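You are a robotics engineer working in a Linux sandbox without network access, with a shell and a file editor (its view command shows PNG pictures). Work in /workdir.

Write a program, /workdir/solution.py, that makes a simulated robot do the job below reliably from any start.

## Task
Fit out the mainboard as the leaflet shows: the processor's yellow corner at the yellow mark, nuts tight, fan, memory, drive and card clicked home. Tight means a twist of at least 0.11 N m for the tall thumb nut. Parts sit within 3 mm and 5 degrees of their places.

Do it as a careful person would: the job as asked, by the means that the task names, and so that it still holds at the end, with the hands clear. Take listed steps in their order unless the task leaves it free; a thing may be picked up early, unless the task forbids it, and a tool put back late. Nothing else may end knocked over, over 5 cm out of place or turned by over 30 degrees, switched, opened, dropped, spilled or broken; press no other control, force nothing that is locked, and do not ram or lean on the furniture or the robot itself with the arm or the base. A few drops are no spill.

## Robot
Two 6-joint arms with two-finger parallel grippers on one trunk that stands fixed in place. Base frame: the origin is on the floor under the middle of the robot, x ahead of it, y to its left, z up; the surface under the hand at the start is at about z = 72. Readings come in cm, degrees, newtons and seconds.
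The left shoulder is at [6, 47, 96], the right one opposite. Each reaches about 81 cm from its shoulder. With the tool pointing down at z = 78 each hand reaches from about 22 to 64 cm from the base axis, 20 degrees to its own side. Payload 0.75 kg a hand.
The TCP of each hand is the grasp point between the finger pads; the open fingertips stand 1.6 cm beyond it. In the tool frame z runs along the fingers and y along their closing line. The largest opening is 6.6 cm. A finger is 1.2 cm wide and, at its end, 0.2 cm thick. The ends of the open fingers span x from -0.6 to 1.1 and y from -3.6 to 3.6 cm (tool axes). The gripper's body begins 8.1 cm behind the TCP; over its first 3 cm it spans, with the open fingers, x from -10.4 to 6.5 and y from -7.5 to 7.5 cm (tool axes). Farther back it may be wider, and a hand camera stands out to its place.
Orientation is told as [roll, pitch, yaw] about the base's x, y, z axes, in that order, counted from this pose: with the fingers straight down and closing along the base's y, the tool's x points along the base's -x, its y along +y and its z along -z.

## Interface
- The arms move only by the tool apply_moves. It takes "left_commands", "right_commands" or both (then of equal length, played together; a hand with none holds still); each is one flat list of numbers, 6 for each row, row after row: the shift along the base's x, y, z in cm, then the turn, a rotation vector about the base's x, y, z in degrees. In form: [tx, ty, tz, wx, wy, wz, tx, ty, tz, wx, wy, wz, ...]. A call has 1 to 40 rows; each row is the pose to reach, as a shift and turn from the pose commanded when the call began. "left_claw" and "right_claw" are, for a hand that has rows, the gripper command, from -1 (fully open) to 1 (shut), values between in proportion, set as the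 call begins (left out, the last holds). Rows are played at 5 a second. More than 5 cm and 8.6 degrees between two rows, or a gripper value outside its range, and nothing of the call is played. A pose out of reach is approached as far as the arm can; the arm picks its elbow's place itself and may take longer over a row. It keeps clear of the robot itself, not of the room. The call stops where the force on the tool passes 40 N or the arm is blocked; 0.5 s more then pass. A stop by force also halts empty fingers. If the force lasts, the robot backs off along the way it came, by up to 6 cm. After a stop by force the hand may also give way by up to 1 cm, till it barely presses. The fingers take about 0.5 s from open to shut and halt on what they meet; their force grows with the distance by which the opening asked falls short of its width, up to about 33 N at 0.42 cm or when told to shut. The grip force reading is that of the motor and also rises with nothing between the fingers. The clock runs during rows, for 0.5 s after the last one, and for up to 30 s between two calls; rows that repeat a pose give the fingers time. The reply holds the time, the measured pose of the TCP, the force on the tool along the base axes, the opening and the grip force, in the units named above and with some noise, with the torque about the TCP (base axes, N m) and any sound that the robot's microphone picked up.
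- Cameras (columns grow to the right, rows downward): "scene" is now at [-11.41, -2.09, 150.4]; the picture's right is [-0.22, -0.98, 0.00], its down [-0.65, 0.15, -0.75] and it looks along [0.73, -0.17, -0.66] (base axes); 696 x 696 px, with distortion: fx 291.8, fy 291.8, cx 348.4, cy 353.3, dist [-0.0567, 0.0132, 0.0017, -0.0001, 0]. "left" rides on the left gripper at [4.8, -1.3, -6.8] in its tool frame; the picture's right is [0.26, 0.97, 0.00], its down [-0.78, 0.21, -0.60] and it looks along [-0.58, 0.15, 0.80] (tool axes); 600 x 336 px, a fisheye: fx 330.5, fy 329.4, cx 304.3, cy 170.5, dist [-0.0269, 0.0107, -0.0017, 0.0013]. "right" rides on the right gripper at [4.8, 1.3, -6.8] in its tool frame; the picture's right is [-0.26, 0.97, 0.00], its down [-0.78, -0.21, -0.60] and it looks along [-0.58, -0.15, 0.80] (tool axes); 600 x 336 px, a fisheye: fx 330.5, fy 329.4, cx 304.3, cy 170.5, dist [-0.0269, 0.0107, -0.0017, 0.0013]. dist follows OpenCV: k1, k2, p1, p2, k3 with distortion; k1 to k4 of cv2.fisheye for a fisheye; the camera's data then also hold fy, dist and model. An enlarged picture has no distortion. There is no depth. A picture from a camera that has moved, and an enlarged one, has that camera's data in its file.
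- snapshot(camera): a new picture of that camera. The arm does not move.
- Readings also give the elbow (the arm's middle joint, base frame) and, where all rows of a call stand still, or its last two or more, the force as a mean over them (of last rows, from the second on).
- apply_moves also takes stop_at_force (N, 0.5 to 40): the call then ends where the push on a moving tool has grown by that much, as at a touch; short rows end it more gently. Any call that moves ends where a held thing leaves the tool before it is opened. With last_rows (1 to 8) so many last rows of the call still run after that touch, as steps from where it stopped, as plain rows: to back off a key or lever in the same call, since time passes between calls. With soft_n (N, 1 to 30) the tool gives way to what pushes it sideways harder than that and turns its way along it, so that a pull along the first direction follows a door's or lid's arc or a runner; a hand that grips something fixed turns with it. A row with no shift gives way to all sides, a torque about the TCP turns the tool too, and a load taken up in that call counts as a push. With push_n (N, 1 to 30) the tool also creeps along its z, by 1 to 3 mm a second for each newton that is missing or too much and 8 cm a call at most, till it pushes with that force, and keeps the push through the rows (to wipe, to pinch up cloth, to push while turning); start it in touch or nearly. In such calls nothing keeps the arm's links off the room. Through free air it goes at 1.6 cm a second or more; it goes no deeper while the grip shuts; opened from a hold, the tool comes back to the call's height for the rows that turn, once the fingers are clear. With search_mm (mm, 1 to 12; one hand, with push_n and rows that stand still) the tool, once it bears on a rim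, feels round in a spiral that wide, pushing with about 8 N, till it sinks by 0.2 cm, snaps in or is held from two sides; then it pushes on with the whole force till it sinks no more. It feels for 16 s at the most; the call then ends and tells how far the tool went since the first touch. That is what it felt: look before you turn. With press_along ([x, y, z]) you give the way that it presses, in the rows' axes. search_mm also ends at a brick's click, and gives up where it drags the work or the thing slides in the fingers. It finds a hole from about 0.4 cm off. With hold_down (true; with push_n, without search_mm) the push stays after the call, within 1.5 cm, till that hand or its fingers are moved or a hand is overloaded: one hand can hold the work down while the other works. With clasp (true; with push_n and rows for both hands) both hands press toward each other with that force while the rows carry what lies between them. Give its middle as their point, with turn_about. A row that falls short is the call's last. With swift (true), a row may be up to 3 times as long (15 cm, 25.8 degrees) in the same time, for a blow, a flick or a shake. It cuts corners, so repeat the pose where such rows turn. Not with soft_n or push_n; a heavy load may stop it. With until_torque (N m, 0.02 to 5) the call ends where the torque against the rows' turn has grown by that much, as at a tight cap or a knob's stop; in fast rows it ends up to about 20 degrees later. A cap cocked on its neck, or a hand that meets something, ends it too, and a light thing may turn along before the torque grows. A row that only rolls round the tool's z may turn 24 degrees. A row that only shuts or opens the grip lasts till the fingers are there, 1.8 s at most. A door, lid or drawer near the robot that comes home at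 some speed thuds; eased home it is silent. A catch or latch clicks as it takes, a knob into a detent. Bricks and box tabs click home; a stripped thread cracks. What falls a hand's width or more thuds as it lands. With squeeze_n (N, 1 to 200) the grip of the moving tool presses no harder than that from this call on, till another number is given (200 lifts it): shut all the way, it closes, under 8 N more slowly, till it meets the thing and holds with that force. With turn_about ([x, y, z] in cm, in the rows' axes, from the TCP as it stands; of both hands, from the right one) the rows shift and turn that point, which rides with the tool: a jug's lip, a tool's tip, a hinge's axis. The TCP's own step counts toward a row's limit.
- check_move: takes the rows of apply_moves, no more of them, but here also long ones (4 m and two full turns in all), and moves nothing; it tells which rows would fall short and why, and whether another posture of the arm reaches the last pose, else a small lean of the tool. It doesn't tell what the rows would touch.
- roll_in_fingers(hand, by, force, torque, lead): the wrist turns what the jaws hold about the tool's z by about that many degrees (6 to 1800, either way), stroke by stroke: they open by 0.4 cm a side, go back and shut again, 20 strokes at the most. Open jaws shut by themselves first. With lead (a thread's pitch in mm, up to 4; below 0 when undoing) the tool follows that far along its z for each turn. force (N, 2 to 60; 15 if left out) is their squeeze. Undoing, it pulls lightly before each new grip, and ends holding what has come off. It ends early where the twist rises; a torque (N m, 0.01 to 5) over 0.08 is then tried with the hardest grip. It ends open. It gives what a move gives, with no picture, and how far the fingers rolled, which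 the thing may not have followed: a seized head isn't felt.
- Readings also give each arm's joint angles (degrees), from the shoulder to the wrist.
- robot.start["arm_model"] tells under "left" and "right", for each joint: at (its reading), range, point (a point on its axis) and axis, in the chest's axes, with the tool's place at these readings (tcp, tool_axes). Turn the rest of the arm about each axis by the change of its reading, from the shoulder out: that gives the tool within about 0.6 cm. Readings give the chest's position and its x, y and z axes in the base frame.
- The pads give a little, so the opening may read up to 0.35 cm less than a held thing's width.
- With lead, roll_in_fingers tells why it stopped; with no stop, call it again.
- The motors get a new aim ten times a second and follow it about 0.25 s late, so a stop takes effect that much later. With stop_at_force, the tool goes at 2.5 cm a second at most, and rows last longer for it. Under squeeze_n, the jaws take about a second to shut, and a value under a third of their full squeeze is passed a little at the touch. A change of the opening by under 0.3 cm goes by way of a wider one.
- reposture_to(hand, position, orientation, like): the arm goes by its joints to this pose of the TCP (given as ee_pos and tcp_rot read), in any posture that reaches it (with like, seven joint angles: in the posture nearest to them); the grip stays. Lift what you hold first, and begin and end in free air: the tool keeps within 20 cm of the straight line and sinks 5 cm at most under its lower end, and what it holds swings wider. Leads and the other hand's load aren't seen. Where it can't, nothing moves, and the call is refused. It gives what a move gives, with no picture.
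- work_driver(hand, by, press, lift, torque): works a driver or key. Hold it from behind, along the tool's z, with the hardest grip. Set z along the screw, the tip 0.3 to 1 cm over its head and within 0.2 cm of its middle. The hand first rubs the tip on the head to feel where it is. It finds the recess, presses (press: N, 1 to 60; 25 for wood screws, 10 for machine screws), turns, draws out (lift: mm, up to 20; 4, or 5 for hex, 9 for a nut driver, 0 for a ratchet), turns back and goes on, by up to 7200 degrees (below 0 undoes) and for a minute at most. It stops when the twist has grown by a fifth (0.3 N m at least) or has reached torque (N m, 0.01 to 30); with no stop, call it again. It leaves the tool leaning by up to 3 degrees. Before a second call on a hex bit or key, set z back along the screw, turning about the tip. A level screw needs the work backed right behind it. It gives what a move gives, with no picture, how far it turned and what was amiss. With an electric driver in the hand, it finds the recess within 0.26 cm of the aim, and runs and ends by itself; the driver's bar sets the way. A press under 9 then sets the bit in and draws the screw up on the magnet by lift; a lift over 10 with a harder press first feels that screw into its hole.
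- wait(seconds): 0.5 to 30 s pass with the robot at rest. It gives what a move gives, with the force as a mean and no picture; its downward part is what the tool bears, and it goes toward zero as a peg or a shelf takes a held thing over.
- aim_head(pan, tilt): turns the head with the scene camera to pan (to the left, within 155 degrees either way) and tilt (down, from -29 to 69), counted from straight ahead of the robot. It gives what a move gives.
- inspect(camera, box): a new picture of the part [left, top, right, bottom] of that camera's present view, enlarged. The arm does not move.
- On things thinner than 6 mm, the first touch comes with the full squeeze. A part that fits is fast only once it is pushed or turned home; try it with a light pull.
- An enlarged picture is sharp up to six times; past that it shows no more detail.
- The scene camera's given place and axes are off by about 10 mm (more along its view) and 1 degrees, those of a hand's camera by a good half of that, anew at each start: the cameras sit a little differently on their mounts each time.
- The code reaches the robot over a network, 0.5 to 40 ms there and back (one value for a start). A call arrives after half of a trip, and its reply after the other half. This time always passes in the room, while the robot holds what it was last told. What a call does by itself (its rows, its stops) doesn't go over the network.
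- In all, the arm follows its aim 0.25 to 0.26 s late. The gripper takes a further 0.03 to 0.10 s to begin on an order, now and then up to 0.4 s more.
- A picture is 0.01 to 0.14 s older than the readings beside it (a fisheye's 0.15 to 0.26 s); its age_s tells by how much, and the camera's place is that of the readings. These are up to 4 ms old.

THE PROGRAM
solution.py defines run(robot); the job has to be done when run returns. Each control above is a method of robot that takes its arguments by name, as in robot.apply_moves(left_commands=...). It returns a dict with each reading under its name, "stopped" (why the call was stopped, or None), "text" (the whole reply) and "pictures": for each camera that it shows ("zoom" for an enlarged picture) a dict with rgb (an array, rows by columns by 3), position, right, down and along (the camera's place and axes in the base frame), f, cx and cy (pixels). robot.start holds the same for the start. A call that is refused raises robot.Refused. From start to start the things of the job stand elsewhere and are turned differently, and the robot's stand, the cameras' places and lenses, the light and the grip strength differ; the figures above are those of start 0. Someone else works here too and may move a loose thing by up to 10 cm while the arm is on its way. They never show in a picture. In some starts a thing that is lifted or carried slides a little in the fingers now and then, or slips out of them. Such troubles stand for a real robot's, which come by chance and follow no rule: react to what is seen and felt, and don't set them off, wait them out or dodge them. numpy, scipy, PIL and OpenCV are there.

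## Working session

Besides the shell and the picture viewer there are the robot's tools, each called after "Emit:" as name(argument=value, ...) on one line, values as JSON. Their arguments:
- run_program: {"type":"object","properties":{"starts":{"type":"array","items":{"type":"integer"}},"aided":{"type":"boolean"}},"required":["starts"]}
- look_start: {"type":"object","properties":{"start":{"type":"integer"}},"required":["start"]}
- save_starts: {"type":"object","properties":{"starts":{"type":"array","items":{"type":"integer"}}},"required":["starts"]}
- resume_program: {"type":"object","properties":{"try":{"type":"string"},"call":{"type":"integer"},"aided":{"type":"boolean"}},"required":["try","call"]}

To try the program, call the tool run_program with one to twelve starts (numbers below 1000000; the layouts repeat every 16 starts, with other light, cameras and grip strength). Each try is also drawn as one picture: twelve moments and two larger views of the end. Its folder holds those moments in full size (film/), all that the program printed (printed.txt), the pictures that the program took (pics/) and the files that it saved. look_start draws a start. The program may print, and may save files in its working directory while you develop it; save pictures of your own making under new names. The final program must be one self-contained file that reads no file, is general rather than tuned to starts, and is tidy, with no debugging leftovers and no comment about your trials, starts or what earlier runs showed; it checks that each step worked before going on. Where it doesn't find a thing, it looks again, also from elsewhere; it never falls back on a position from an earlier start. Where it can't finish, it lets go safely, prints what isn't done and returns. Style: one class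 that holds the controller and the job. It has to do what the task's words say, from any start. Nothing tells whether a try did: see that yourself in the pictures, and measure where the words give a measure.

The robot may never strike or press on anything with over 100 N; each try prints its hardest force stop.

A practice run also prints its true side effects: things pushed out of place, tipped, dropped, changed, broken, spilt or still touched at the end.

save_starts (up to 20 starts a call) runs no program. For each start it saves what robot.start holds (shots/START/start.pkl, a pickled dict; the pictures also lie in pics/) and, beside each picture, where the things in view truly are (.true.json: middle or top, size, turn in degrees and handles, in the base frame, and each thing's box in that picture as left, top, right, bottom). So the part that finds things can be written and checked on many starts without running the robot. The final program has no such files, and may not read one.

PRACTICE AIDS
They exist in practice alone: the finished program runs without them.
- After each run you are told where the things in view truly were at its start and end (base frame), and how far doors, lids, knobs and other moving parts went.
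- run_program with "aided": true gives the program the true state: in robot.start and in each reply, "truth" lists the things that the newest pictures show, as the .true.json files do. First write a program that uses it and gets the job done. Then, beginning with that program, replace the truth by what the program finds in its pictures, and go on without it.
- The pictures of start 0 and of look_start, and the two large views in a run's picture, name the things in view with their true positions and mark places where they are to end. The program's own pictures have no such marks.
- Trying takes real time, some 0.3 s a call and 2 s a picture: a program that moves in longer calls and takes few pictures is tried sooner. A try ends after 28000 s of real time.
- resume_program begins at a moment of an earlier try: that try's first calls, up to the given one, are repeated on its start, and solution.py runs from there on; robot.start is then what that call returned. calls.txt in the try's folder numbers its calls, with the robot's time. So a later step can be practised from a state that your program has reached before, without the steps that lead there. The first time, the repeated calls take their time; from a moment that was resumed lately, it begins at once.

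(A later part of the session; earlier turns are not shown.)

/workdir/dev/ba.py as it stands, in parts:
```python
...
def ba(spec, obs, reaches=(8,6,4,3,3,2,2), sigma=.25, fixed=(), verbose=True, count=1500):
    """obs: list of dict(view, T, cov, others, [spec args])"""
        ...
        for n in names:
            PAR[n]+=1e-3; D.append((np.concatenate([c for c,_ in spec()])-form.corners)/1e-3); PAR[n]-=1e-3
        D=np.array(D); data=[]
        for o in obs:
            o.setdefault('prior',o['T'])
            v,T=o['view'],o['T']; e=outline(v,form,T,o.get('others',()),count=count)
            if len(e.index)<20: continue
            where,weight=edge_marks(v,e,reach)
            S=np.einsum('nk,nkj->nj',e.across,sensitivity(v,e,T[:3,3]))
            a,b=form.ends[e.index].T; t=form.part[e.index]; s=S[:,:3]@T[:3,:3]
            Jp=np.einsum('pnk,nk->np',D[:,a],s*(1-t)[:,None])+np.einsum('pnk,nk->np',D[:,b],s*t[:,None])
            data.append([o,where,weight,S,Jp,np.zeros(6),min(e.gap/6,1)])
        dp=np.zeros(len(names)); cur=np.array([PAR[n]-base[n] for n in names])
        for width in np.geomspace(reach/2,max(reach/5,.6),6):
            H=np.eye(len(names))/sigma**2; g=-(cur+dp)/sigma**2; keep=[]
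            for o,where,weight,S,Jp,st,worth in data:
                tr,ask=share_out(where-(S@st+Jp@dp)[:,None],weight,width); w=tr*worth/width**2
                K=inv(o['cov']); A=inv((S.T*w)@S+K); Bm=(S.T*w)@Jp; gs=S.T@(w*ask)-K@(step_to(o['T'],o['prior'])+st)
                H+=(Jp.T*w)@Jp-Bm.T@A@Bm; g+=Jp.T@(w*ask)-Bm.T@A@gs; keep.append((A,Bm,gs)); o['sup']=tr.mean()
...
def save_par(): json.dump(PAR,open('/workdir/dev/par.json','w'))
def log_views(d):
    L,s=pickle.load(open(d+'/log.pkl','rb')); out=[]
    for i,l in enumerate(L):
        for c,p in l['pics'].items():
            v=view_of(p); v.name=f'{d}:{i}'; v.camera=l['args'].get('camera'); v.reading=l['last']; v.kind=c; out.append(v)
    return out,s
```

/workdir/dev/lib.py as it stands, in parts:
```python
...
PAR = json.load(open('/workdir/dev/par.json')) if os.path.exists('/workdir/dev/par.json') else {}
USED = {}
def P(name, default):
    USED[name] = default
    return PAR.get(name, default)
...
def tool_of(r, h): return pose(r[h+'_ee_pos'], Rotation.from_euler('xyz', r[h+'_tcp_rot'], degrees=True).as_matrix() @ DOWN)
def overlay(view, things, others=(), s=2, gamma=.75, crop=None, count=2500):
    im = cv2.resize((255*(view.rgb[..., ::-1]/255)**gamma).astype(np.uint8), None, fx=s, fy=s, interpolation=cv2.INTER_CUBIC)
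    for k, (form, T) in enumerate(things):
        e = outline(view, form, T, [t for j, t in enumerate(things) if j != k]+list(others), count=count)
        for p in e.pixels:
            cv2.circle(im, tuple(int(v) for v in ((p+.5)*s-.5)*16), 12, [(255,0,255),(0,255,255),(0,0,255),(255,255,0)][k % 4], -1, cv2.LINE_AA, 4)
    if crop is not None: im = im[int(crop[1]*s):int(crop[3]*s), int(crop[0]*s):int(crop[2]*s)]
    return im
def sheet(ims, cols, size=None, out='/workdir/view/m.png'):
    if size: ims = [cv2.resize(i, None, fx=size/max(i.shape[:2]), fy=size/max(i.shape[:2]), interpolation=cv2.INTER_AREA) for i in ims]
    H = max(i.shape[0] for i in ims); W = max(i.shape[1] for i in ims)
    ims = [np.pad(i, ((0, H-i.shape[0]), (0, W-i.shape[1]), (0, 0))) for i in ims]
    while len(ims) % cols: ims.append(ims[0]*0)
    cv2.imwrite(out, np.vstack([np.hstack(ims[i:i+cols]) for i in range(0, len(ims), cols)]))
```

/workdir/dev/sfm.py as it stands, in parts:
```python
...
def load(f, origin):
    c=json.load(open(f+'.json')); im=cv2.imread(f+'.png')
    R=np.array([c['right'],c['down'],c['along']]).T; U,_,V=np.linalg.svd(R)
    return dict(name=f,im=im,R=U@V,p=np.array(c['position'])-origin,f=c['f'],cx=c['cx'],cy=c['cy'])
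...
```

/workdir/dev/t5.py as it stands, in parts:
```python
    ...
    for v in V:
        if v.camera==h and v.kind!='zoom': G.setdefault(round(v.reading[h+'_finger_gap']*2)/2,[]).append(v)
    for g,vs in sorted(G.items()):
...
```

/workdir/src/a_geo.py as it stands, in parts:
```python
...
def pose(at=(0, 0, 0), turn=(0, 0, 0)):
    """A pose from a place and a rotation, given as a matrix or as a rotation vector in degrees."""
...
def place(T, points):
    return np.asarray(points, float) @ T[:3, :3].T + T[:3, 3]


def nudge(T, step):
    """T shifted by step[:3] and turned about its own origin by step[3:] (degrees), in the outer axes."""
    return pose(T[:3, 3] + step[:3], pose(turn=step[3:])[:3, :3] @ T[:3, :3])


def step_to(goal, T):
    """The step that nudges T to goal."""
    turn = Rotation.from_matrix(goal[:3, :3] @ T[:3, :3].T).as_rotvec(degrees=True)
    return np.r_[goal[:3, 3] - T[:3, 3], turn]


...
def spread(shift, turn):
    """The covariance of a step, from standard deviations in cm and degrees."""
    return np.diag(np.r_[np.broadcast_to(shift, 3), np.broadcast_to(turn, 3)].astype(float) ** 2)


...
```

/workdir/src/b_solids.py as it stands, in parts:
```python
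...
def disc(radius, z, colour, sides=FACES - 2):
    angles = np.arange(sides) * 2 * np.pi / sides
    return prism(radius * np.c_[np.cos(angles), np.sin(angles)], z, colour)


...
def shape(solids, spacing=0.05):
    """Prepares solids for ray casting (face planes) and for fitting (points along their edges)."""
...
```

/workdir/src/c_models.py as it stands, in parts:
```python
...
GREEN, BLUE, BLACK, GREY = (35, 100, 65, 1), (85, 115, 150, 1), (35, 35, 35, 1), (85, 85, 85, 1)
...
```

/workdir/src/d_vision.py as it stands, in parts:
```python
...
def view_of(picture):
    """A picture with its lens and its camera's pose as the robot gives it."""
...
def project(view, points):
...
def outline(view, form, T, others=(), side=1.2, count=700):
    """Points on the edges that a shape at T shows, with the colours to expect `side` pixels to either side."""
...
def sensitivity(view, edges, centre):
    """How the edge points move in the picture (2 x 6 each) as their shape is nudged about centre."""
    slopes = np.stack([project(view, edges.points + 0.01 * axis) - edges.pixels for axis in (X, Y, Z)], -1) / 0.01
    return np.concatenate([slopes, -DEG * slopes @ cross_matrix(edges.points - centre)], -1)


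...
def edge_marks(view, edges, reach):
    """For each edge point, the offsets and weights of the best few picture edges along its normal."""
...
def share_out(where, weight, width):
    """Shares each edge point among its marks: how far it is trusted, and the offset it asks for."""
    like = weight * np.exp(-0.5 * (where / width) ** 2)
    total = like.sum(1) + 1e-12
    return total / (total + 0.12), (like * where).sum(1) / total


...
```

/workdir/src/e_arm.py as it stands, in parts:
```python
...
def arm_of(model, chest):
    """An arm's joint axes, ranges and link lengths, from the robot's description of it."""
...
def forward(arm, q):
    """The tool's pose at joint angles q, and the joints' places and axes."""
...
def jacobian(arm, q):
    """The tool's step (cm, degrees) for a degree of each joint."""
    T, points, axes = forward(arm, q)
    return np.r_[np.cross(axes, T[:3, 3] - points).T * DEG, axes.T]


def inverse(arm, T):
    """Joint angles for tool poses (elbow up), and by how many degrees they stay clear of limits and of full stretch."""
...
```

View /workdir/view/m.png

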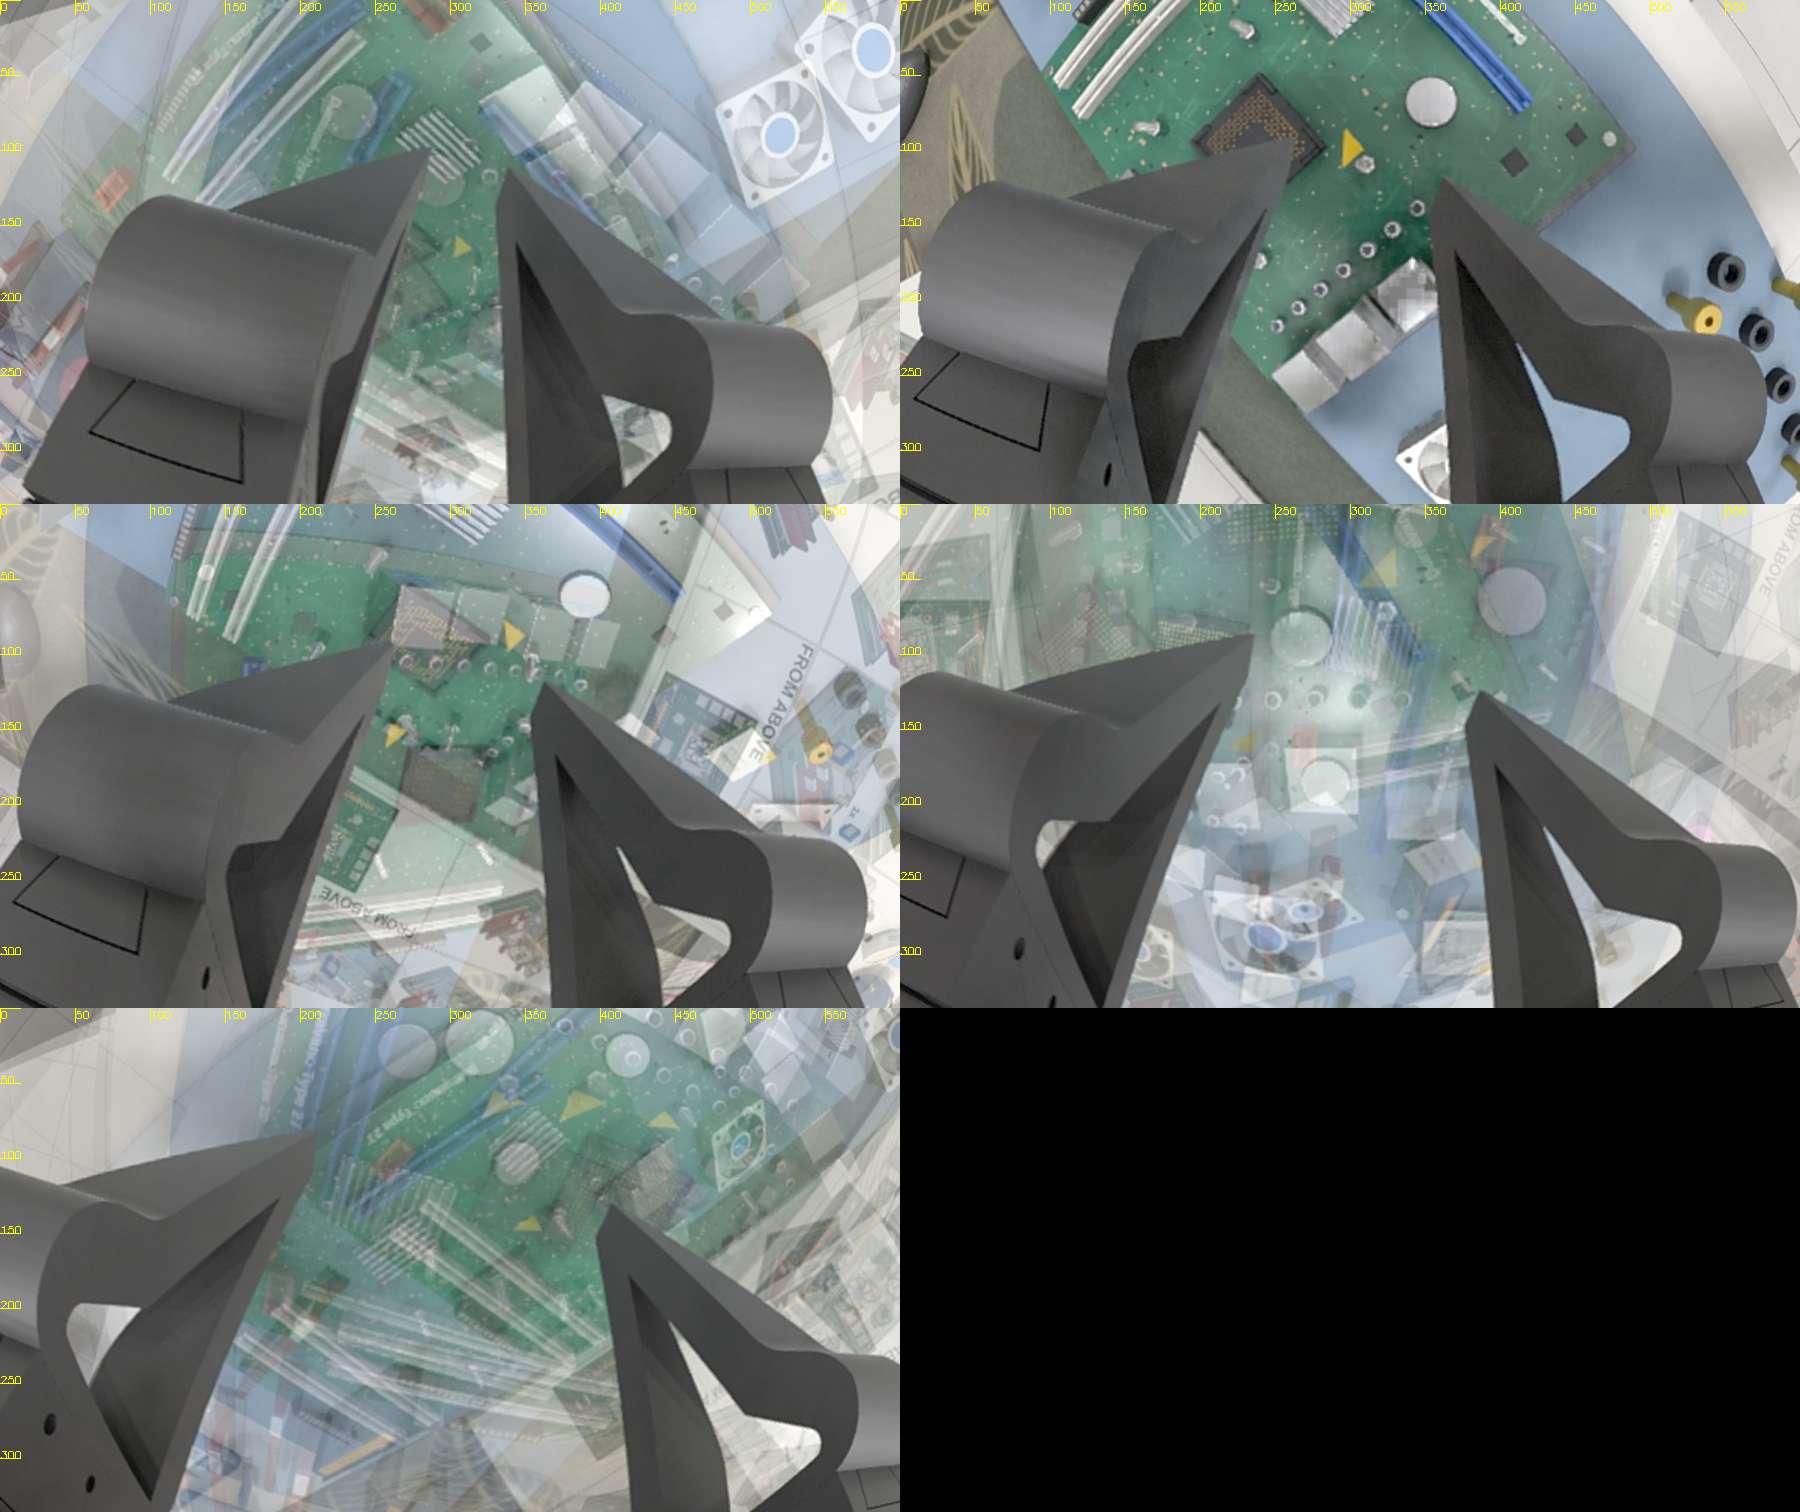

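```bash
cd /workdir && cat > dev/t6.py <<'E'
exec(open('/workdir/dev/ba.py').read())
from scipy.optimize import least_squares
V,s=log_views('runs/005_start13')
v=[v for v in V if v.camera=='left' and v.kind!='zoom'][0]
NOM=pose([4.8,-1.3,-6.8],np.array([[.26,.97,0],[-.78,.21,-.6],[-.58,.15,.8]]).T)
u,_,w=np.linalg.svd(NOM[:3,:3]); NOM[:3,:3]=u@w
print(inv(tool_of(s,'left'))@view_of(load:=json.load(open('runs/005_start13/pics/000_left.json'))|dict(rgb=np.zeros((3,3,3)))).pose)
v.pose=NOM@pose([0,.46,-1.14],[.13,-.34,-.5])
G=[1.65,3.3,4.95,6.6]
L={'tip+ L':(-1,[(431,149),(390,139),(352,130),(317,123)]),'tip+ R':(1,[(508,168),(544,179),(580,187),(610,197)]),
'tip- R':(1,[(496,200),(531,208),(566,220),(596,229)]),'apex R':(1,[(516,243),(554,251),(594,260),(628,265)]),
'notch R':(1,[(625,313),(672,324),(720,334),(765,342)]),'notchL':(-1,[(378,255),(297,240),(222,225),(157,210)]),
'hole notch R':(1,[(607,394),(655,398),(706,404),(745,406)]),'hole end R':(1,[(668,420),(727,418),(777,424),(818,428)]),'bulge/base R':(1,[(686,468),(748,466),(802,466),(843,465)]),'bulge/base outer R':(1,[(808,467),(846,463),(882,460),None])}
for n,(sd,px) in L.items():
    r=least_squares(lambda p: np.concatenate([project(v,p*[1,sd,1]+[0,sd*g/2,0])-np.array(u)/1.5 for g,u in zip(G,px) if u]),[0,0,0.]); print(n,r.x,np.abs(r.fun).max().round(1))
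E
python3 dev/t6.py
```

```text
[[ 0.26 -0.78 -0.58  4.82]
 [ 0.97  0.2   0.15 -1.12]
 [-0.   -0.6   0.8  -6.71]
 [ 0.    0.    0.    1.  ]]
tip+ L [0.83 0.09 1.5 ] 0.9
tip+ R [ 0.83 -0.02  1.49] 1.0
tip- R [ 0.05 -0.07  1.34] 1.3
apex R [ 0.18  0.2  -0.26] 2.1
notch R [ 1.81  0.69 -3.83] 2.6
notchL [ 2.04  0.6  -4.08] 2.2
hole notch R [ 0.94  0.79 -4.35] 2.4
hole end R [ 2.    0.68 -5.5 ] 2.7
bulge/base R [ 2.18  0.54 -6.19] 1.5
bulge/base outer R [ 2.3   2.11 -6.27] 1.4
```

```bash
cd /workdir && cat > dev/t7.py <<'E'
exec(open('/workdir/dev/ba.py').read())
for k in range(6):
    s=pickle.load(open(f'shots/{k}/start.pkl','rb'))
    for h in ('left','right'):
        M=inv(tool_of(s,h))@view_of(s['pictures'][h]).pose
        arm=arm_of(s['arm_model'][h],pose([0,0,96])); q=np.array(s[h+'_joint angles'])[JOINTS]
        print(k,h,M[:3,3],Rotation.from_matrix(M[:3,:3]).as_rotvec(degrees=True),'fk-read',step_to(forward(arm,q)[0],tool_of(s,h)),s['pictures'][h]['f'],s['pictures'][h]['cx'])
V,s=log_views('runs/005_start13')
arm=arm_of(s['arm_model']['left'],pose([0,0,96]))
for v in V[:24]:
    if v.camera=='left':
        M=inv(tool_of(v.reading,'left'))@v.pose; q=np.array(v.reading['left_joint angles'])[JOINTS]
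        print(v.name[-3:],v.kind,M[:3,3],Rotation.from_matrix(M[:3,:3]).as_rotvec(degrees=True),step_to(forward(arm,q)[0],tool_of(v.reading,'left')))
E
python3 dev/t7.py
```

```text
0 left [ 4.89 -1.43 -6.7 ] [-31.09 -24.03  72.45] fk-read [ 0.01 -0.01 -0.04 -0.   -0.01 -0.1 ] 330.5 304.3
0 right [ 4.62  1.32 -6.97] [-25.65 -33.37 100.81] fk-read [ 0.04 -0.04  0.01 -0.01 -0.05  0.01] 330.5 304.3
1 left [ 4.9  -1.23 -6.7 ] [-31.21 -23.93  72.47] fk-read [-0.01 -0.02 -0.02  0.09 -0.   -0.1 ] 330.5 304.3
1 right [ 4.68  1.17 -6.89] [-25.69 -33.33 100.76] fk-read [-0.04 -0.02 -0.03 -0.12  0.11  0.1 ] 330.5 304.3
2 left [ 4.71 -1.27 -6.67] [-31.25 -23.96  72.47] fk-read [-0.02  0.01  0.01  0.06 -0.   -0.12] 330.5 304.3
2 right [ 4.85  1.31 -6.88] [-25.8  -33.29 100.78] fk-read [-0.02  0.04  0.01  0.05  0.03  0.1 ] 330.5 304.3
3 left [ 4.66 -1.14 -6.72] [-31.23 -23.93  72.45] fk-read [-0.02  0.01 -0.02 -0.02  0.1  -0.08] 330.5 304.3
3 right [ 4.84  1.23 -6.88] [-25.8  -33.32 100.75] fk-read [-0.02  0.04  0.03  0.02 -0.04  0.1 ] 330.5 304.3
4 left [ 4.93 -1.26 -6.7 ] [-31.11 -23.94  72.33] fk-read [-0.05 -0.02 -0.04  0.05  0.14  0.  ] 330.5 304.3
4 right [ 4.64  1.21 -6.95] [-25.61 -33.4  100.68] fk-read [ 0.02 -0.01  0.05  0.02  0.06 -0.  ] 330.5 304.3
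5 left [ 4.61 -1.36 -6.71] [-31.2  -24.    72.41] fk-read [-0.01  0.    0.05 -0.08 -0.01  0.  ] 330.5 304.3
5 right [ 4.82  1.34 -6.92] [-25.75 -33.37 100.79] fk-read [ 0.02 -0.    0.06  0.08 -0.    0.1 ] 330.5 304.3
3:3 left [ 4.9  -1.22 -6.74] [-31.13 -24.03  72.43] [ 0.02  0.05 -0.01  0.07  0.02 -0.03]
3:6 left [ 4.87 -1.34 -6.75] [-31.15 -24.    72.55] [ 0.02  0.03  0.01  0.13 -0.06 -0.05]
3:7 zoom [ 4.87 -1.35 -6.75] [-31.15 -24.    72.6 ] [ 0.02  0.03  0.01  0.13 -0.06 -0.05]
3:9 left [ 4.76 -1.1  -6.74] [-31.13 -23.93  72.5 ] [-0.02 -0.    0.04 -0.03  0.09 -0.08]
:10 zoom [ 4.75 -1.1  -6.74] [-31.13 -23.92  72.5 ] [-0.02 -0.    0.04 -0.03  0.09 -0.08]
:12 left [ 4.87 -1.21 -6.73] [-31.11 -23.92  72.41] [-0.05 -0.03  0.05  0.04  0.09  0.  ]
:14 left [ 4.88 -1.29 -6.72] [-31.13 -24.04  72.41] [-0.    0.02 -0.04  0.07  0.05 -0.09]
:17 left [ 4.67 -1.12 -6.68] [-31.12 -23.97  72.48] [-0.07  0.   -0.07 -0.    0.14 -0.14]
:18 zoom [ 4.68 -1.11 -6.68] [-31.12 -23.97  72.48] [-0.07  0.   -0.07 -0.    0.14 -0.14]
:20 left [ 4.7 -1.1 -6.8] [-31.16 -23.89  72.44] [ 0.02  0.03  0.05 -0.07  0.04 -0.03]
:21 zoom [ 4.71 -1.1  -6.82] [-31.15 -23.9   72.43] [ 0.02  0.03  0.05 -0.07  0.04 -0.03]
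:23 left [ 4.73 -1.1  -6.72] [-31.2  -23.95  72.44] [-0.    0.02  0.04 -0.01  0.01 -0.01]
:25 left [ 4.88 -1.31 -6.7 ] [-31.11 -23.96  72.42] [ 0.02  0.01 -0.02  0.08 -0.    0.07]
:28 left [ 4.62 -1.19 -6.77] [-31.14 -23.97  72.44] [ 0.03  0.   -0.01 -0.03 -0.06 -0.01]
:29 zoom [ 4.62 -1.19 -6.77] [-31.13 -23.97  72.44] [ 0.03  0.   -0.01 -0.03 -0.06 -0.01]
:31 left [ 4.87 -1.34 -6.74] [-31.12 -24.01  72.45] [-0.03 -0.    0.03  0.04  0.05  0.04]
:33 left [ 4.9  -1.26 -6.69] [-31.12 -24.    72.45] [ 0.    0.03 -0.01  0.08  0.02 -0.02]
:35 left [ 4.9  -1.25 -6.71] [-31.11 -23.98  72.49] [-0.03  0.01 -0.04  0.07  0.09 -0.06]
:38 left [ 4.65 -1.14 -6.74] [-31.21 -23.97  72.47] [ 0.02  0.    0.03 -0.05 -0.01 -0.04]
```

```bash
cd /workdir && cat > dev/t7.py <<'E'
exec(open('/workdir/dev/ba.py').read())
np.set_printoptions(precision=3)
for d in ('13','12'):
  V,s=log_views('runs/005_start'+d)
  for h in ('left','right'):
    vs=[v for v in V if v.camera==h and v.kind!='zoom']
    A=np.concatenate([np.c_[tool_of(v.reading,h)[:3,:3],np.eye(3)] for v in vs]); b=np.concatenate([v.pose[:3,3]-tool_of(v.reading,h)[:3,3] for v in vs])
    x=np.linalg.lstsq(A,b,rcond=None)[0]; print(d,h,x,(A@x-b).reshape(-1,3).std(0))
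    print(Rotation.from_matrix([(inv(tool_of(v.reading,h))@v.pose)[:3,:3] for v in vs]).mean().as_rotvec(degrees=True))
E
python3 dev/t7.py
```

```text
13 left [ 4.746 -1.253 -6.782 -0.056  0.136 -0.066] [0.014 0.01  0.014]
[-31.138 -23.973  72.457]
13 right [ 4.747  1.262 -6.772  0.001 -0.116  0.131] [0.015 0.014 0.012]
[-25.677 -33.354 100.827]
12 left [ 4.749 -1.255 -6.792  0.165 -0.088 -0.093] [0.011 0.012 0.018]
[-31.15  -23.917  72.383]
12 right [ 4.755  1.257 -6.78  -0.106  0.087  0.154] [0.012 0.013 0.013]
[-25.694 -33.319 100.778]
```

```bash
cd /workdir && cat >> src/c_models.py <<'E'


def fingers(gap):
    """Both fingers in the tool's frame."""
    tip, rim = P('fz', 1.5), P('fty', .15)
    wedge = np.array([[P('fxa', -.05), 0, tip], [P('fxb', .83), 0, tip], [P('fxa', -.05), rim, tip], [P('fxb', .83), rim, tip],
                      [P('fnx', 1.95), P('fni', .65), -4], [P('fnx', 1.95), P('fno', 2.1), -4],
                      [P('fmx', -1.7), P('fni', .65), -4], [P('fmx', -1.7), P('fno', 2.1), -4]])
    root = box((P('frx', -2.2), P('frb', 2.2)), (P('fri', .7), P('fro', 2.2)), (-8.1, -4), BLACK)[0]
    bulge = place(pose((P('fbx', 1.9), 0, P('fbz', -5.2)), -90 * X), disc(P('fbr', 1.15), (P('fri', .7), P('fro', 2.2)), BLACK, 12)[0])
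    return [((corners + gap / 2 * Y) * [1, side, 1], BLACK) for side in (1, -1) for corners in (wedge, root, bulge)]
E
cat > dev/t8.py <<'E'
exec(open('/workdir/dev/ba.py').read())
MOUNT={'left':pose([4.75,-1.257,-6.78],[-31.14,-23.95,72.42]),'right':pose([4.75,1.257,-6.78],[-25.69,-33.34,100.8])}
est={('13','left'):[0,.46,-1.14,.13,-.34,-.5],('13','right'):[-.09,.17,-.87,-.65,-.31,-.57],('12','left'):[.43,-.47,.27,.14,.37,-.3],('12','right'):[-.25,-.11,-.07,.17,-.05,.04]}
groups=[]
for d in ('13','12'):
  V,s=log_views('runs/005_start'+d)
  for h in ('left','right'):
    vs=[v for v in V if v.camera==h]
    for v in vs:
        v.gap=round(v.reading[h+'_finger_gap']/1.65)*1.65; v.pose=MOUNT[h]@pose(est[d,h][:3],est[d,h][3:])
    groups.append(dict(views=vs,T=np.eye(4)))
for k in list(PAR):
    USED.clear(); fingers(1)
    if k in USED: del PAR[k]
names=list(USED); base=dict(USED); PAR.update(base)
cov=spread(.08,.25)
for reach in (14,10,8,6,4,3,2,2):
    forms={}; 
    for g in (1.65,3.3,4.95,6.6):
        f=shape(fingers(g)); D=[]
        for n in names:
            PAR[n]+=1e-3; D.append((np.concatenate([c for c,_ in fingers(g)])-f.corners)/1e-3); PAR[n]-=1e-3
        forms[round(g,2)]=f,np.array(D)
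    data=[]
    for G in groups:
        rows=[]
        for v in G['views']:
            f,D=forms[round(v.gap,2)]; T=G['T']; e=outline(v,f,T,count=500)
            sil=e.own[0]!=e.own[1]
            e.contrast=(np.where(e.own[0],-1,1)*sil)[:,None]*np.ones(3)/3**.5
            where,weight=edge_marks(v,e,reach); weight*=sil[:,None]
            S=np.einsum('nk,nkj->nj',e.across,sensitivity(v,e,T[:3,3]))
            a,b=f.ends[e.index].T; t=f.part[e.index]; s=S[:,:3]@T[:3,:3]
            Jp=np.einsum('pnk,nk->np',D[:,a],s*(1-t)[:,None])+np.einsum('pnk,nk->np',D[:,b],s*t[:,None])
            rows.append((where,weight,S,Jp,np.full(len(S),.03)*np.where(f.points[e.index,2]>-3.5,1,.1)))
        data.append([G,*[np.concatenate(x) for x in zip(*rows)],np.zeros(6)])
    dp=np.zeros(len(names)); cur=np.array([PAR[n]-base[n] for n in names]); sigma=.3
    for width in np.geomspace(reach/2,max(reach/5,.6),6):
        H=np.eye(len(names))/sigma**2; g=-(cur+dp)/sigma**2; keep=[]
        for o,where,weight,S,Jp,worth,st in data:
            tr,ask=share_out(where-(S@st+Jp@dp)[:,None],weight,width); w=tr*worth/width**2
            K=inv(cov); A=inv((S.T*w)@S+K); Bm=(S.T*w)@Jp; gs=S.T@(w*ask)-K@(step_to(o['T'],np.eye(4))+st)
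            H+=(Jp.T*w)@Jp-Bm.T@A@Bm; g+=Jp.T@(w*ask)-Bm.T@A@gs; keep.append((A,Bm,gs)); o['sup']=tr[weight[:,0]>0].mean()
        d=np.linalg.solve(H,g); dp+=d
        for x,(A,Bm,gs) in zip(data,keep): x[6]+=A@(gs-Bm@d)
    for n,d in zip(names,dp): PAR[n]=float(PAR[n]+d)
    for x in data: x[0]['T']=nudge(x[0]['T'],x[6])
sd=np.sqrt(np.diag(inv(H)))
print(', '.join(f'{n} {PAR[n]:.3f}±{s:.2f}' for n,s in zip(names,sd)))
for G in groups: print(G['sup'],step_to(G['T'],np.eye(4)))
save_par()
ims=[]
for G in groups:
    for v in (G['views'][0],G['views'][5],[v for v in G['views'] if v.kind=='zoom'][2]):
        ims.append(overlay(v,[(shape(fingers(v.gap)),G['T'])],s=1,gamma=.55,count=300)[-336:])
sheet(ims,3)
E
time python3 dev/t8.py
```

```text
fz 1.503±0.03, fty 0.169±0.01, fxa -0.138±0.04, fxb 0.856±0.04, fnx 1.939±0.04, fni 0.571±0.01, fno 2.662±0.03, fmx -2.149±0.05, frx -2.292±0.11, frb 1.933±0.05, fri 0.611±0.03, fro 2.716±0.03, fbx 1.643±0.06, fbz -5.006±0.04, fbr 1.089±0.03
0.5860357702914776 [-0.02  0.03 -0.    0.04  0.03 -0.29]
0.644829176028096 [-0.01  0.01 -0.02 -0.24  0.01 -0.41]
0.7448254123045577 [-0.01  0.01  0.06  0.02  0.03 -0.18]
0.6881379162701107 [-0.03 -0.04  0.03 -0.24 -0.05  0.16]
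real	0m7.060s
user	0m6.634s
sys	0m0.435s
```

View /workdir/view/m.png

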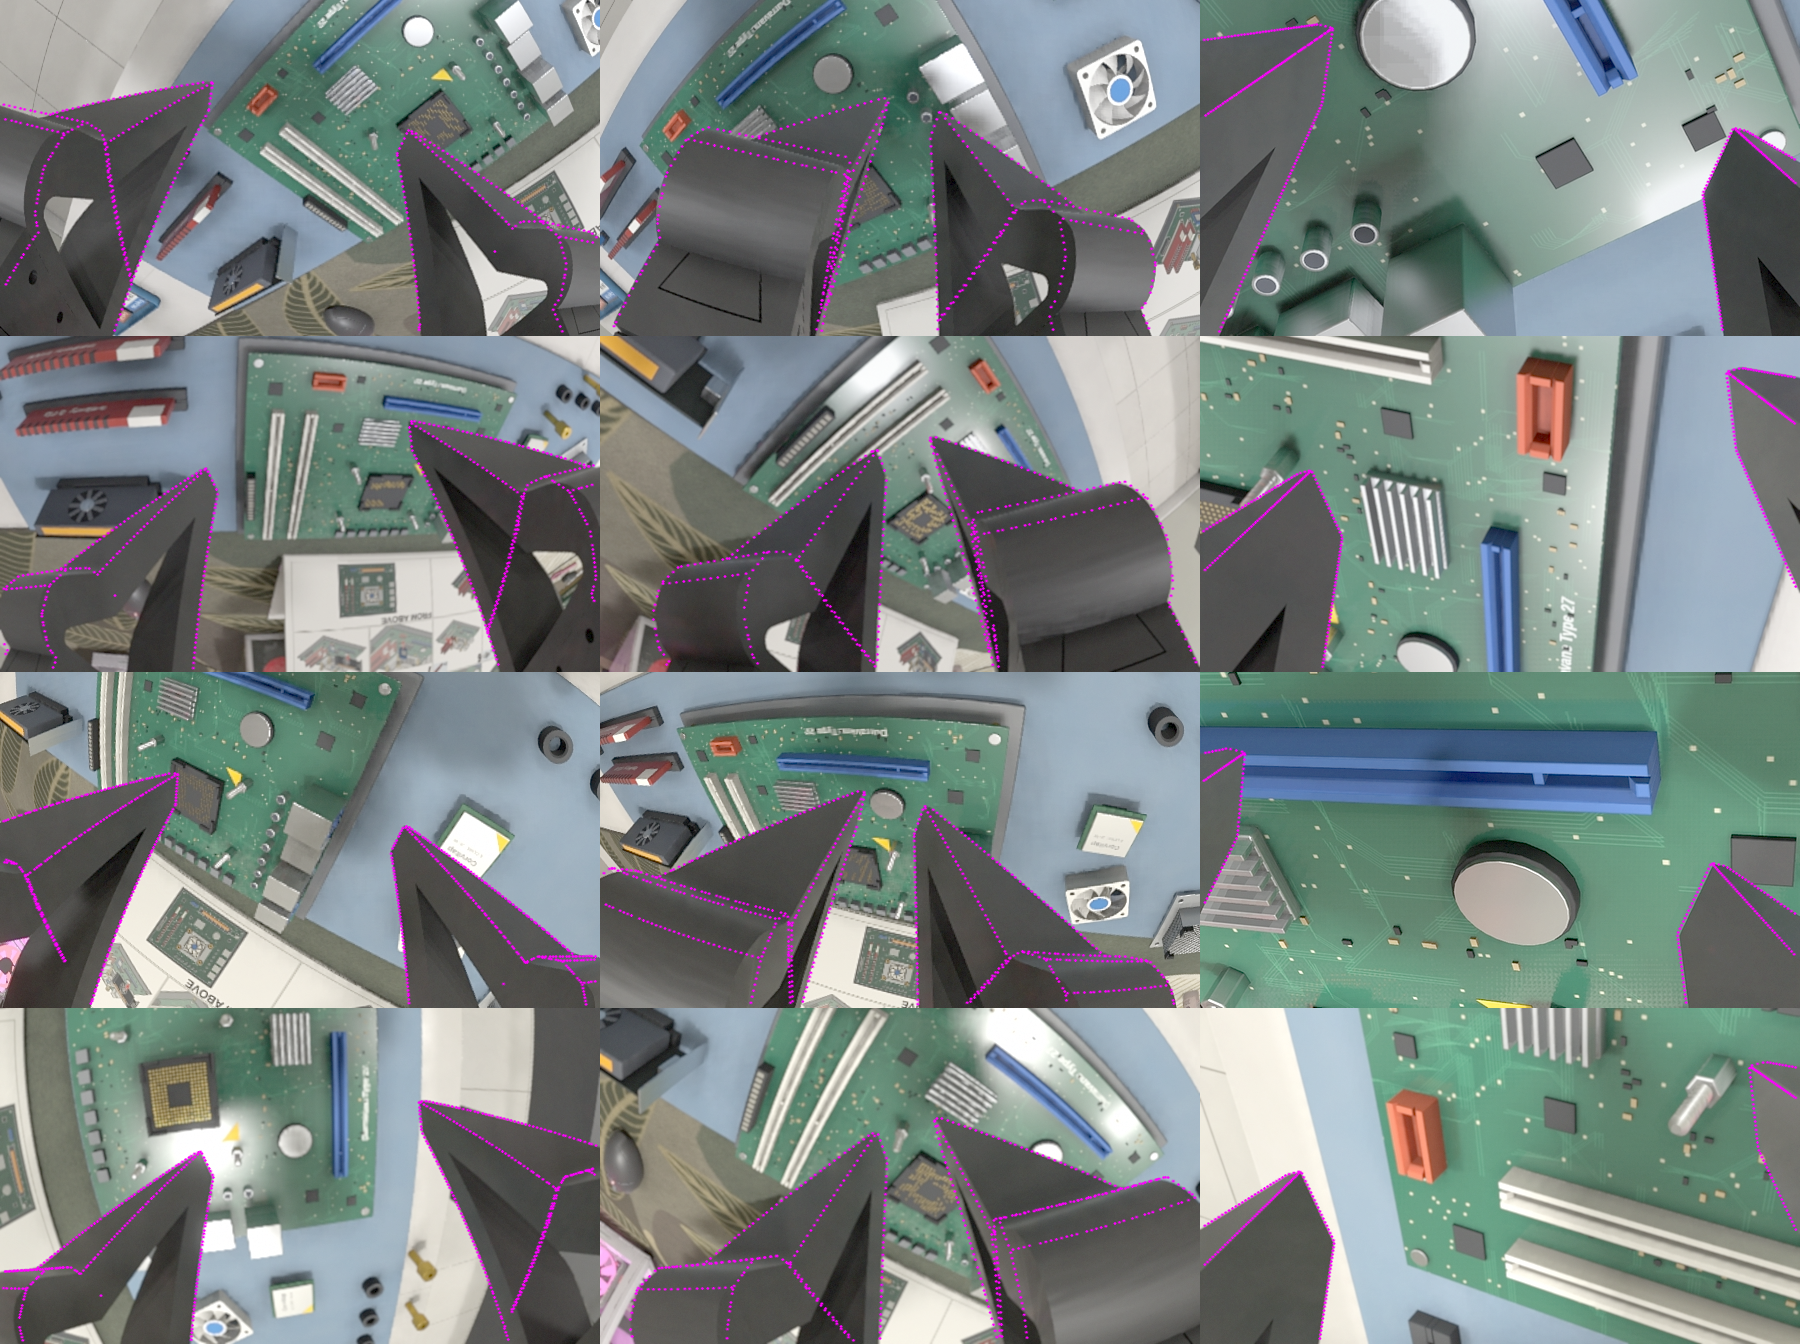

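```bash
cd /workdir && cat >> dev/lib.py <<'E'
MOUNT={'left':pose([4.75,-1.257,-6.78],[-31.14,-23.95,72.42]),'right':pose([4.75,1.257,-6.78],[-25.69,-33.34,100.8])}
KIND={'processor':'processor','finned heatsink':'heatsink','tall thumb nut':'nut','white heatsink fan':'fan','red memory stick':'stick','plug-in drive':'drive','graphics card':'card'}
def truth_of(k): return json.load(open(f'/workdir/shots/{k%16}/pics/000_scene.true.json'))['things']
def true_pose(t):
    k=KIND[t['name']]; c=np.array(t['centre'])
    T=pose(c,[0,0,t['yaw']+90])
    return T@pose([.6*(k=='card'),0,-t['size'][2]/2])
E
cat > dev/t9.py <<'E'
exec(open('/workdir/dev/ba.py').read())
L=pickle.load(open('runs/004_start3/log.pkl','rb'))
print(type(L),len(L),L[0].keys() if isinstance(L[0],dict) else type(L[0]))
for k in (3,12,13,0):
    print(k,[(KIND[t['name']],t['centre'],t['yaw'],t['tilt']) for t in truth_of(k) if t['name'] in KIND and KIND[t['name']] in('heatsink','fan','card','stick')])
E
python3 dev/t9.py
```

```text
<class 'tuple'> 2 <class 'list'>
3 [('heatsink', [45.8, 36.6, 74.5], -30.0, 14), ('fan', [45.5, 16.0, 73.9], -90.0, 0), ('stick', [29.9, -26.5, 75.0], 180.0, 2), ('stick', [34.9, -26.5, 75.0], 180.0, 2), ('card', [43.8, -27.0, 76.7], -90.0, 0)]
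12 [('heatsink', [46.6, 15.3, 74.6], 15.0, 0), ('fan', [44.1, 2.9, 73.9], 26.0, 0), ('stick', [29.9, -41.5, 75.0], -180.0, 2), ('stick', [34.9, -41.5, 75.0], -180.0, 2), ('card', [43.8, -42.0, 76.7], -90.0, 0)]
13 [('heatsink', [50.0, 32.9, 74.6], 44.0, 0), ('fan', [55.5, 21.0, 73.9], -90.0, 0), ('stick', [39.9, -21.5, 75.0], 180.0, 2), ('stick', [44.9, -21.5, 75.0], 180.0, 2), ('card', [53.8, -22.0, 76.7], -90.0, 0)]
0 [('heatsink', [55.7, 18.9, 74.6], -98.0, 0), ('fan', [55.5, 1.0, 73.9], -90.0, 0), ('stick', [39.9, -41.5, 75.0], 180.0, 2), ('stick', [44.9, -41.5, 75.0], 180.0, 2), ('card', [53.8, -42.0, 76.7], -90.0, 0)]
```

```bash
cd /workdir && cat > dev/t9.py <<'E'
exec(open('/workdir/dev/ba.py').read())
L,s=pickle.load(open('runs/005_start12/log.pkl','rb'))
for h in ('right',):
    arm=arm_of(s['arm_model'][h],pose([0,0,96])); prev=tool_of(s,h)
    for l in L:
        if l['name']=='apply_moves' and h+'_commands' in l['args']:
            q=inverse(arm,l['cmd'][h])[0]; qr=inverse(arm,tool_of(l['reply'],h))[0]
            print(np.round(q-inverse(arm,prev)[0]).astype(int), q-qr, l['reply'][h+'_force'],l['reply'][h+'_wrist_torque'], len(l['args'][h+'_commands'])//6); prev=l['cmd'][h]
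L,s=pickle.load(open('runs/004_start3/log.pkl','rb'))
print(L[70].keys() if isinstance(L[70],dict) else [type(x) for x in L[70]])
E
python3 dev/t9.py
```

```text
[-40 -25  35   0 -10 -40] [ 0.61 -0.37  0.45 -0.45 -0.46  0.78] [7.2, 0.3, 3.9] [-0.05, 0.34, 0.02] 8
[ 56  69 -58  -3   6 -51] [ 0.46  0.05  0.16 -0.78 -1.32  0.13] [-2.3, -3.9, 1.0] [-0.17, 0.21, -0.03] 15
[ -2 -10  13   2 -14 117] [-0.15 -1.41 -0.47  0.21  0.18  0.04] [10.2, 10.1, -1.9] [-0.31, 0.2, 0.03] 16
[  -4   -2   15   -6   -1 -113] [ 0.22 -1.39  0.11 -1.   -0.69  0.63] [8.2, 7.6, -4.4] [-0.09, 0.07, -0.06] 15
[  8 -11  13 -11 -26  67] [ 0.32 -1.05 -0.22 -0.83  0.08  1.01] [6.8, 6.7, -3.3] [-0.19, 0.2, -0.1] 9
[-15  -1   5  15 -12 -50] [ 0.28 -1.02 -0.02 -1.05 -0.8   1.08] [7.6, 6.4, -4.1] [-0.27, 0.23, 0.01] 5
[  2  34 -58  13  63 151] [-0.1  -0.06 -0.2   0.95 -0.34  0.06] [-10.9, -8.5, 0.7] [0.08, -0.21, 0.06] 22
[ 13   1  -5 -31   1 -86] [ 0.25  0.76 -1.57 -0.43  0.96 -0.04] [-10.9, -13.8, -0.2] [0.25, -0.12, 0.08] 14
[ -6 -29  58   6 -56 -69] [ 0.6  -1.18  0.43 -1.6  -1.11  1.96] [7.0, 7.2, -5.4] [-0.25, 0.18, -0.03] 11
[-21   4 -15  30  33  28] [ 0.06  0.7  -1.04 -0.23  0.52  0.32] [-10.6, -2.8, 0.1] [0.02, -0.37, -0.01] 11
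[ 24 -10  26 -31 -44  41] [ 0.5  -0.77 -0.34 -0.78  0.12  0.97] [7.7, 6.4, -4.5] [-0.21, 0.21, -0.09] 7
[ -4   7 -15  37  -1  48] [-0.36  0.82 -1.09  1.66  0.16 -1.56] [-6.8, -6.1, 1.1] [-0.02, -0.12, -0.01] 12
[   9    2  -16  -35   35 -121] [ 0.55  0.12 -0.18 -1.35 -0.53  0.69] [-7.3, -8.6, -1.3] [0.34, -0.13, 0.0] 22
[ -1  -3   4   8  -9 181] [-0.53 -1.89  0.57  1.03 -1.3  -0.48] [8.7, 9.4, -2.2] [-0.26, 0.2, -0.01] 24
[ -12   -1    2   -6    1 -153] [ 0.22 -1.35 -0.19 -1.16  0.16  0.71] [9.0, 7.5, -3.6] [0.12, -0.03, -0.04] 19
[ 3 -9  1  1  8  1] [ 0.52 -1.51  0.1  -0.75  0.25  0.92] [8.3, 6.4, -2.7] [0.15, -0.28, 0.11] 4
[-49 -43  31  10  13   9] [ 0.21 -0.4   0.7  -0.53 -0.19  0.49] [8.3, -0.2, 2.1] [-0.15, -0.35, 0.05] 12
[<class 'str'>, <class 'dict'>, <class 'dict'>, <class 'dict'>]
```

```bash
cd /workdir && cat > dev/t9.py <<'E'
exec(open('/workdir/dev/ba.py').read())
import matplotlib; matplotlib.use('Agg'); import matplotlib.pyplot as plt
fig,ax=plt.subplots(2,6,figsize=(18,6))
for d in ('12','13'):
  L,s=pickle.load(open(f'runs/005_start{d}/log.pkl','rb'))
  for h in ('left','right'):
    arm=arm_of(s['arm_model'][h],pose([0,0,96])); prev=tool_of(s,h); R=[]
    for l in L:
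        if l['name']=='apply_moves' and h+'_commands' in l['args'] and not l['reply']['stopped']:
            q=inverse(arm,l['cmd'][h])[0]; qr=inverse(arm,tool_of(l['reply'],h))[0]
            J=jacobian(arm,qr); tau=J[:3].T@l['reply'][h+'_force']/DEG/100+J[3:].T@l['reply'][h+'_wrist_torque']
            R.append([q-qr,tau,q-inverse(arm,prev)[0]]); prev=l['cmd'][h]
    R=np.array(R)[:16]
    for j in range(6):
        ax[0,j].plot(R[:,1,j],R[:,0,j],'.'); ax[1,j].plot(R[:,2,j],R[:,1,j],'.')
plt.tight_layout(); plt.savefig('view/m.png',dpi=85)
E
python3 dev/t9.py
```

```text
Traceback (most recent call last):
  File "/workdir/dev/t9.py", line 2, in <module>
    import matplotlib; matplotlib.use('Agg'); import matplotlib.pyplot as plt
    ^^^^^^^^^^^^^^^^^
ModuleNotFoundError: No module named 'matplotlib'
```

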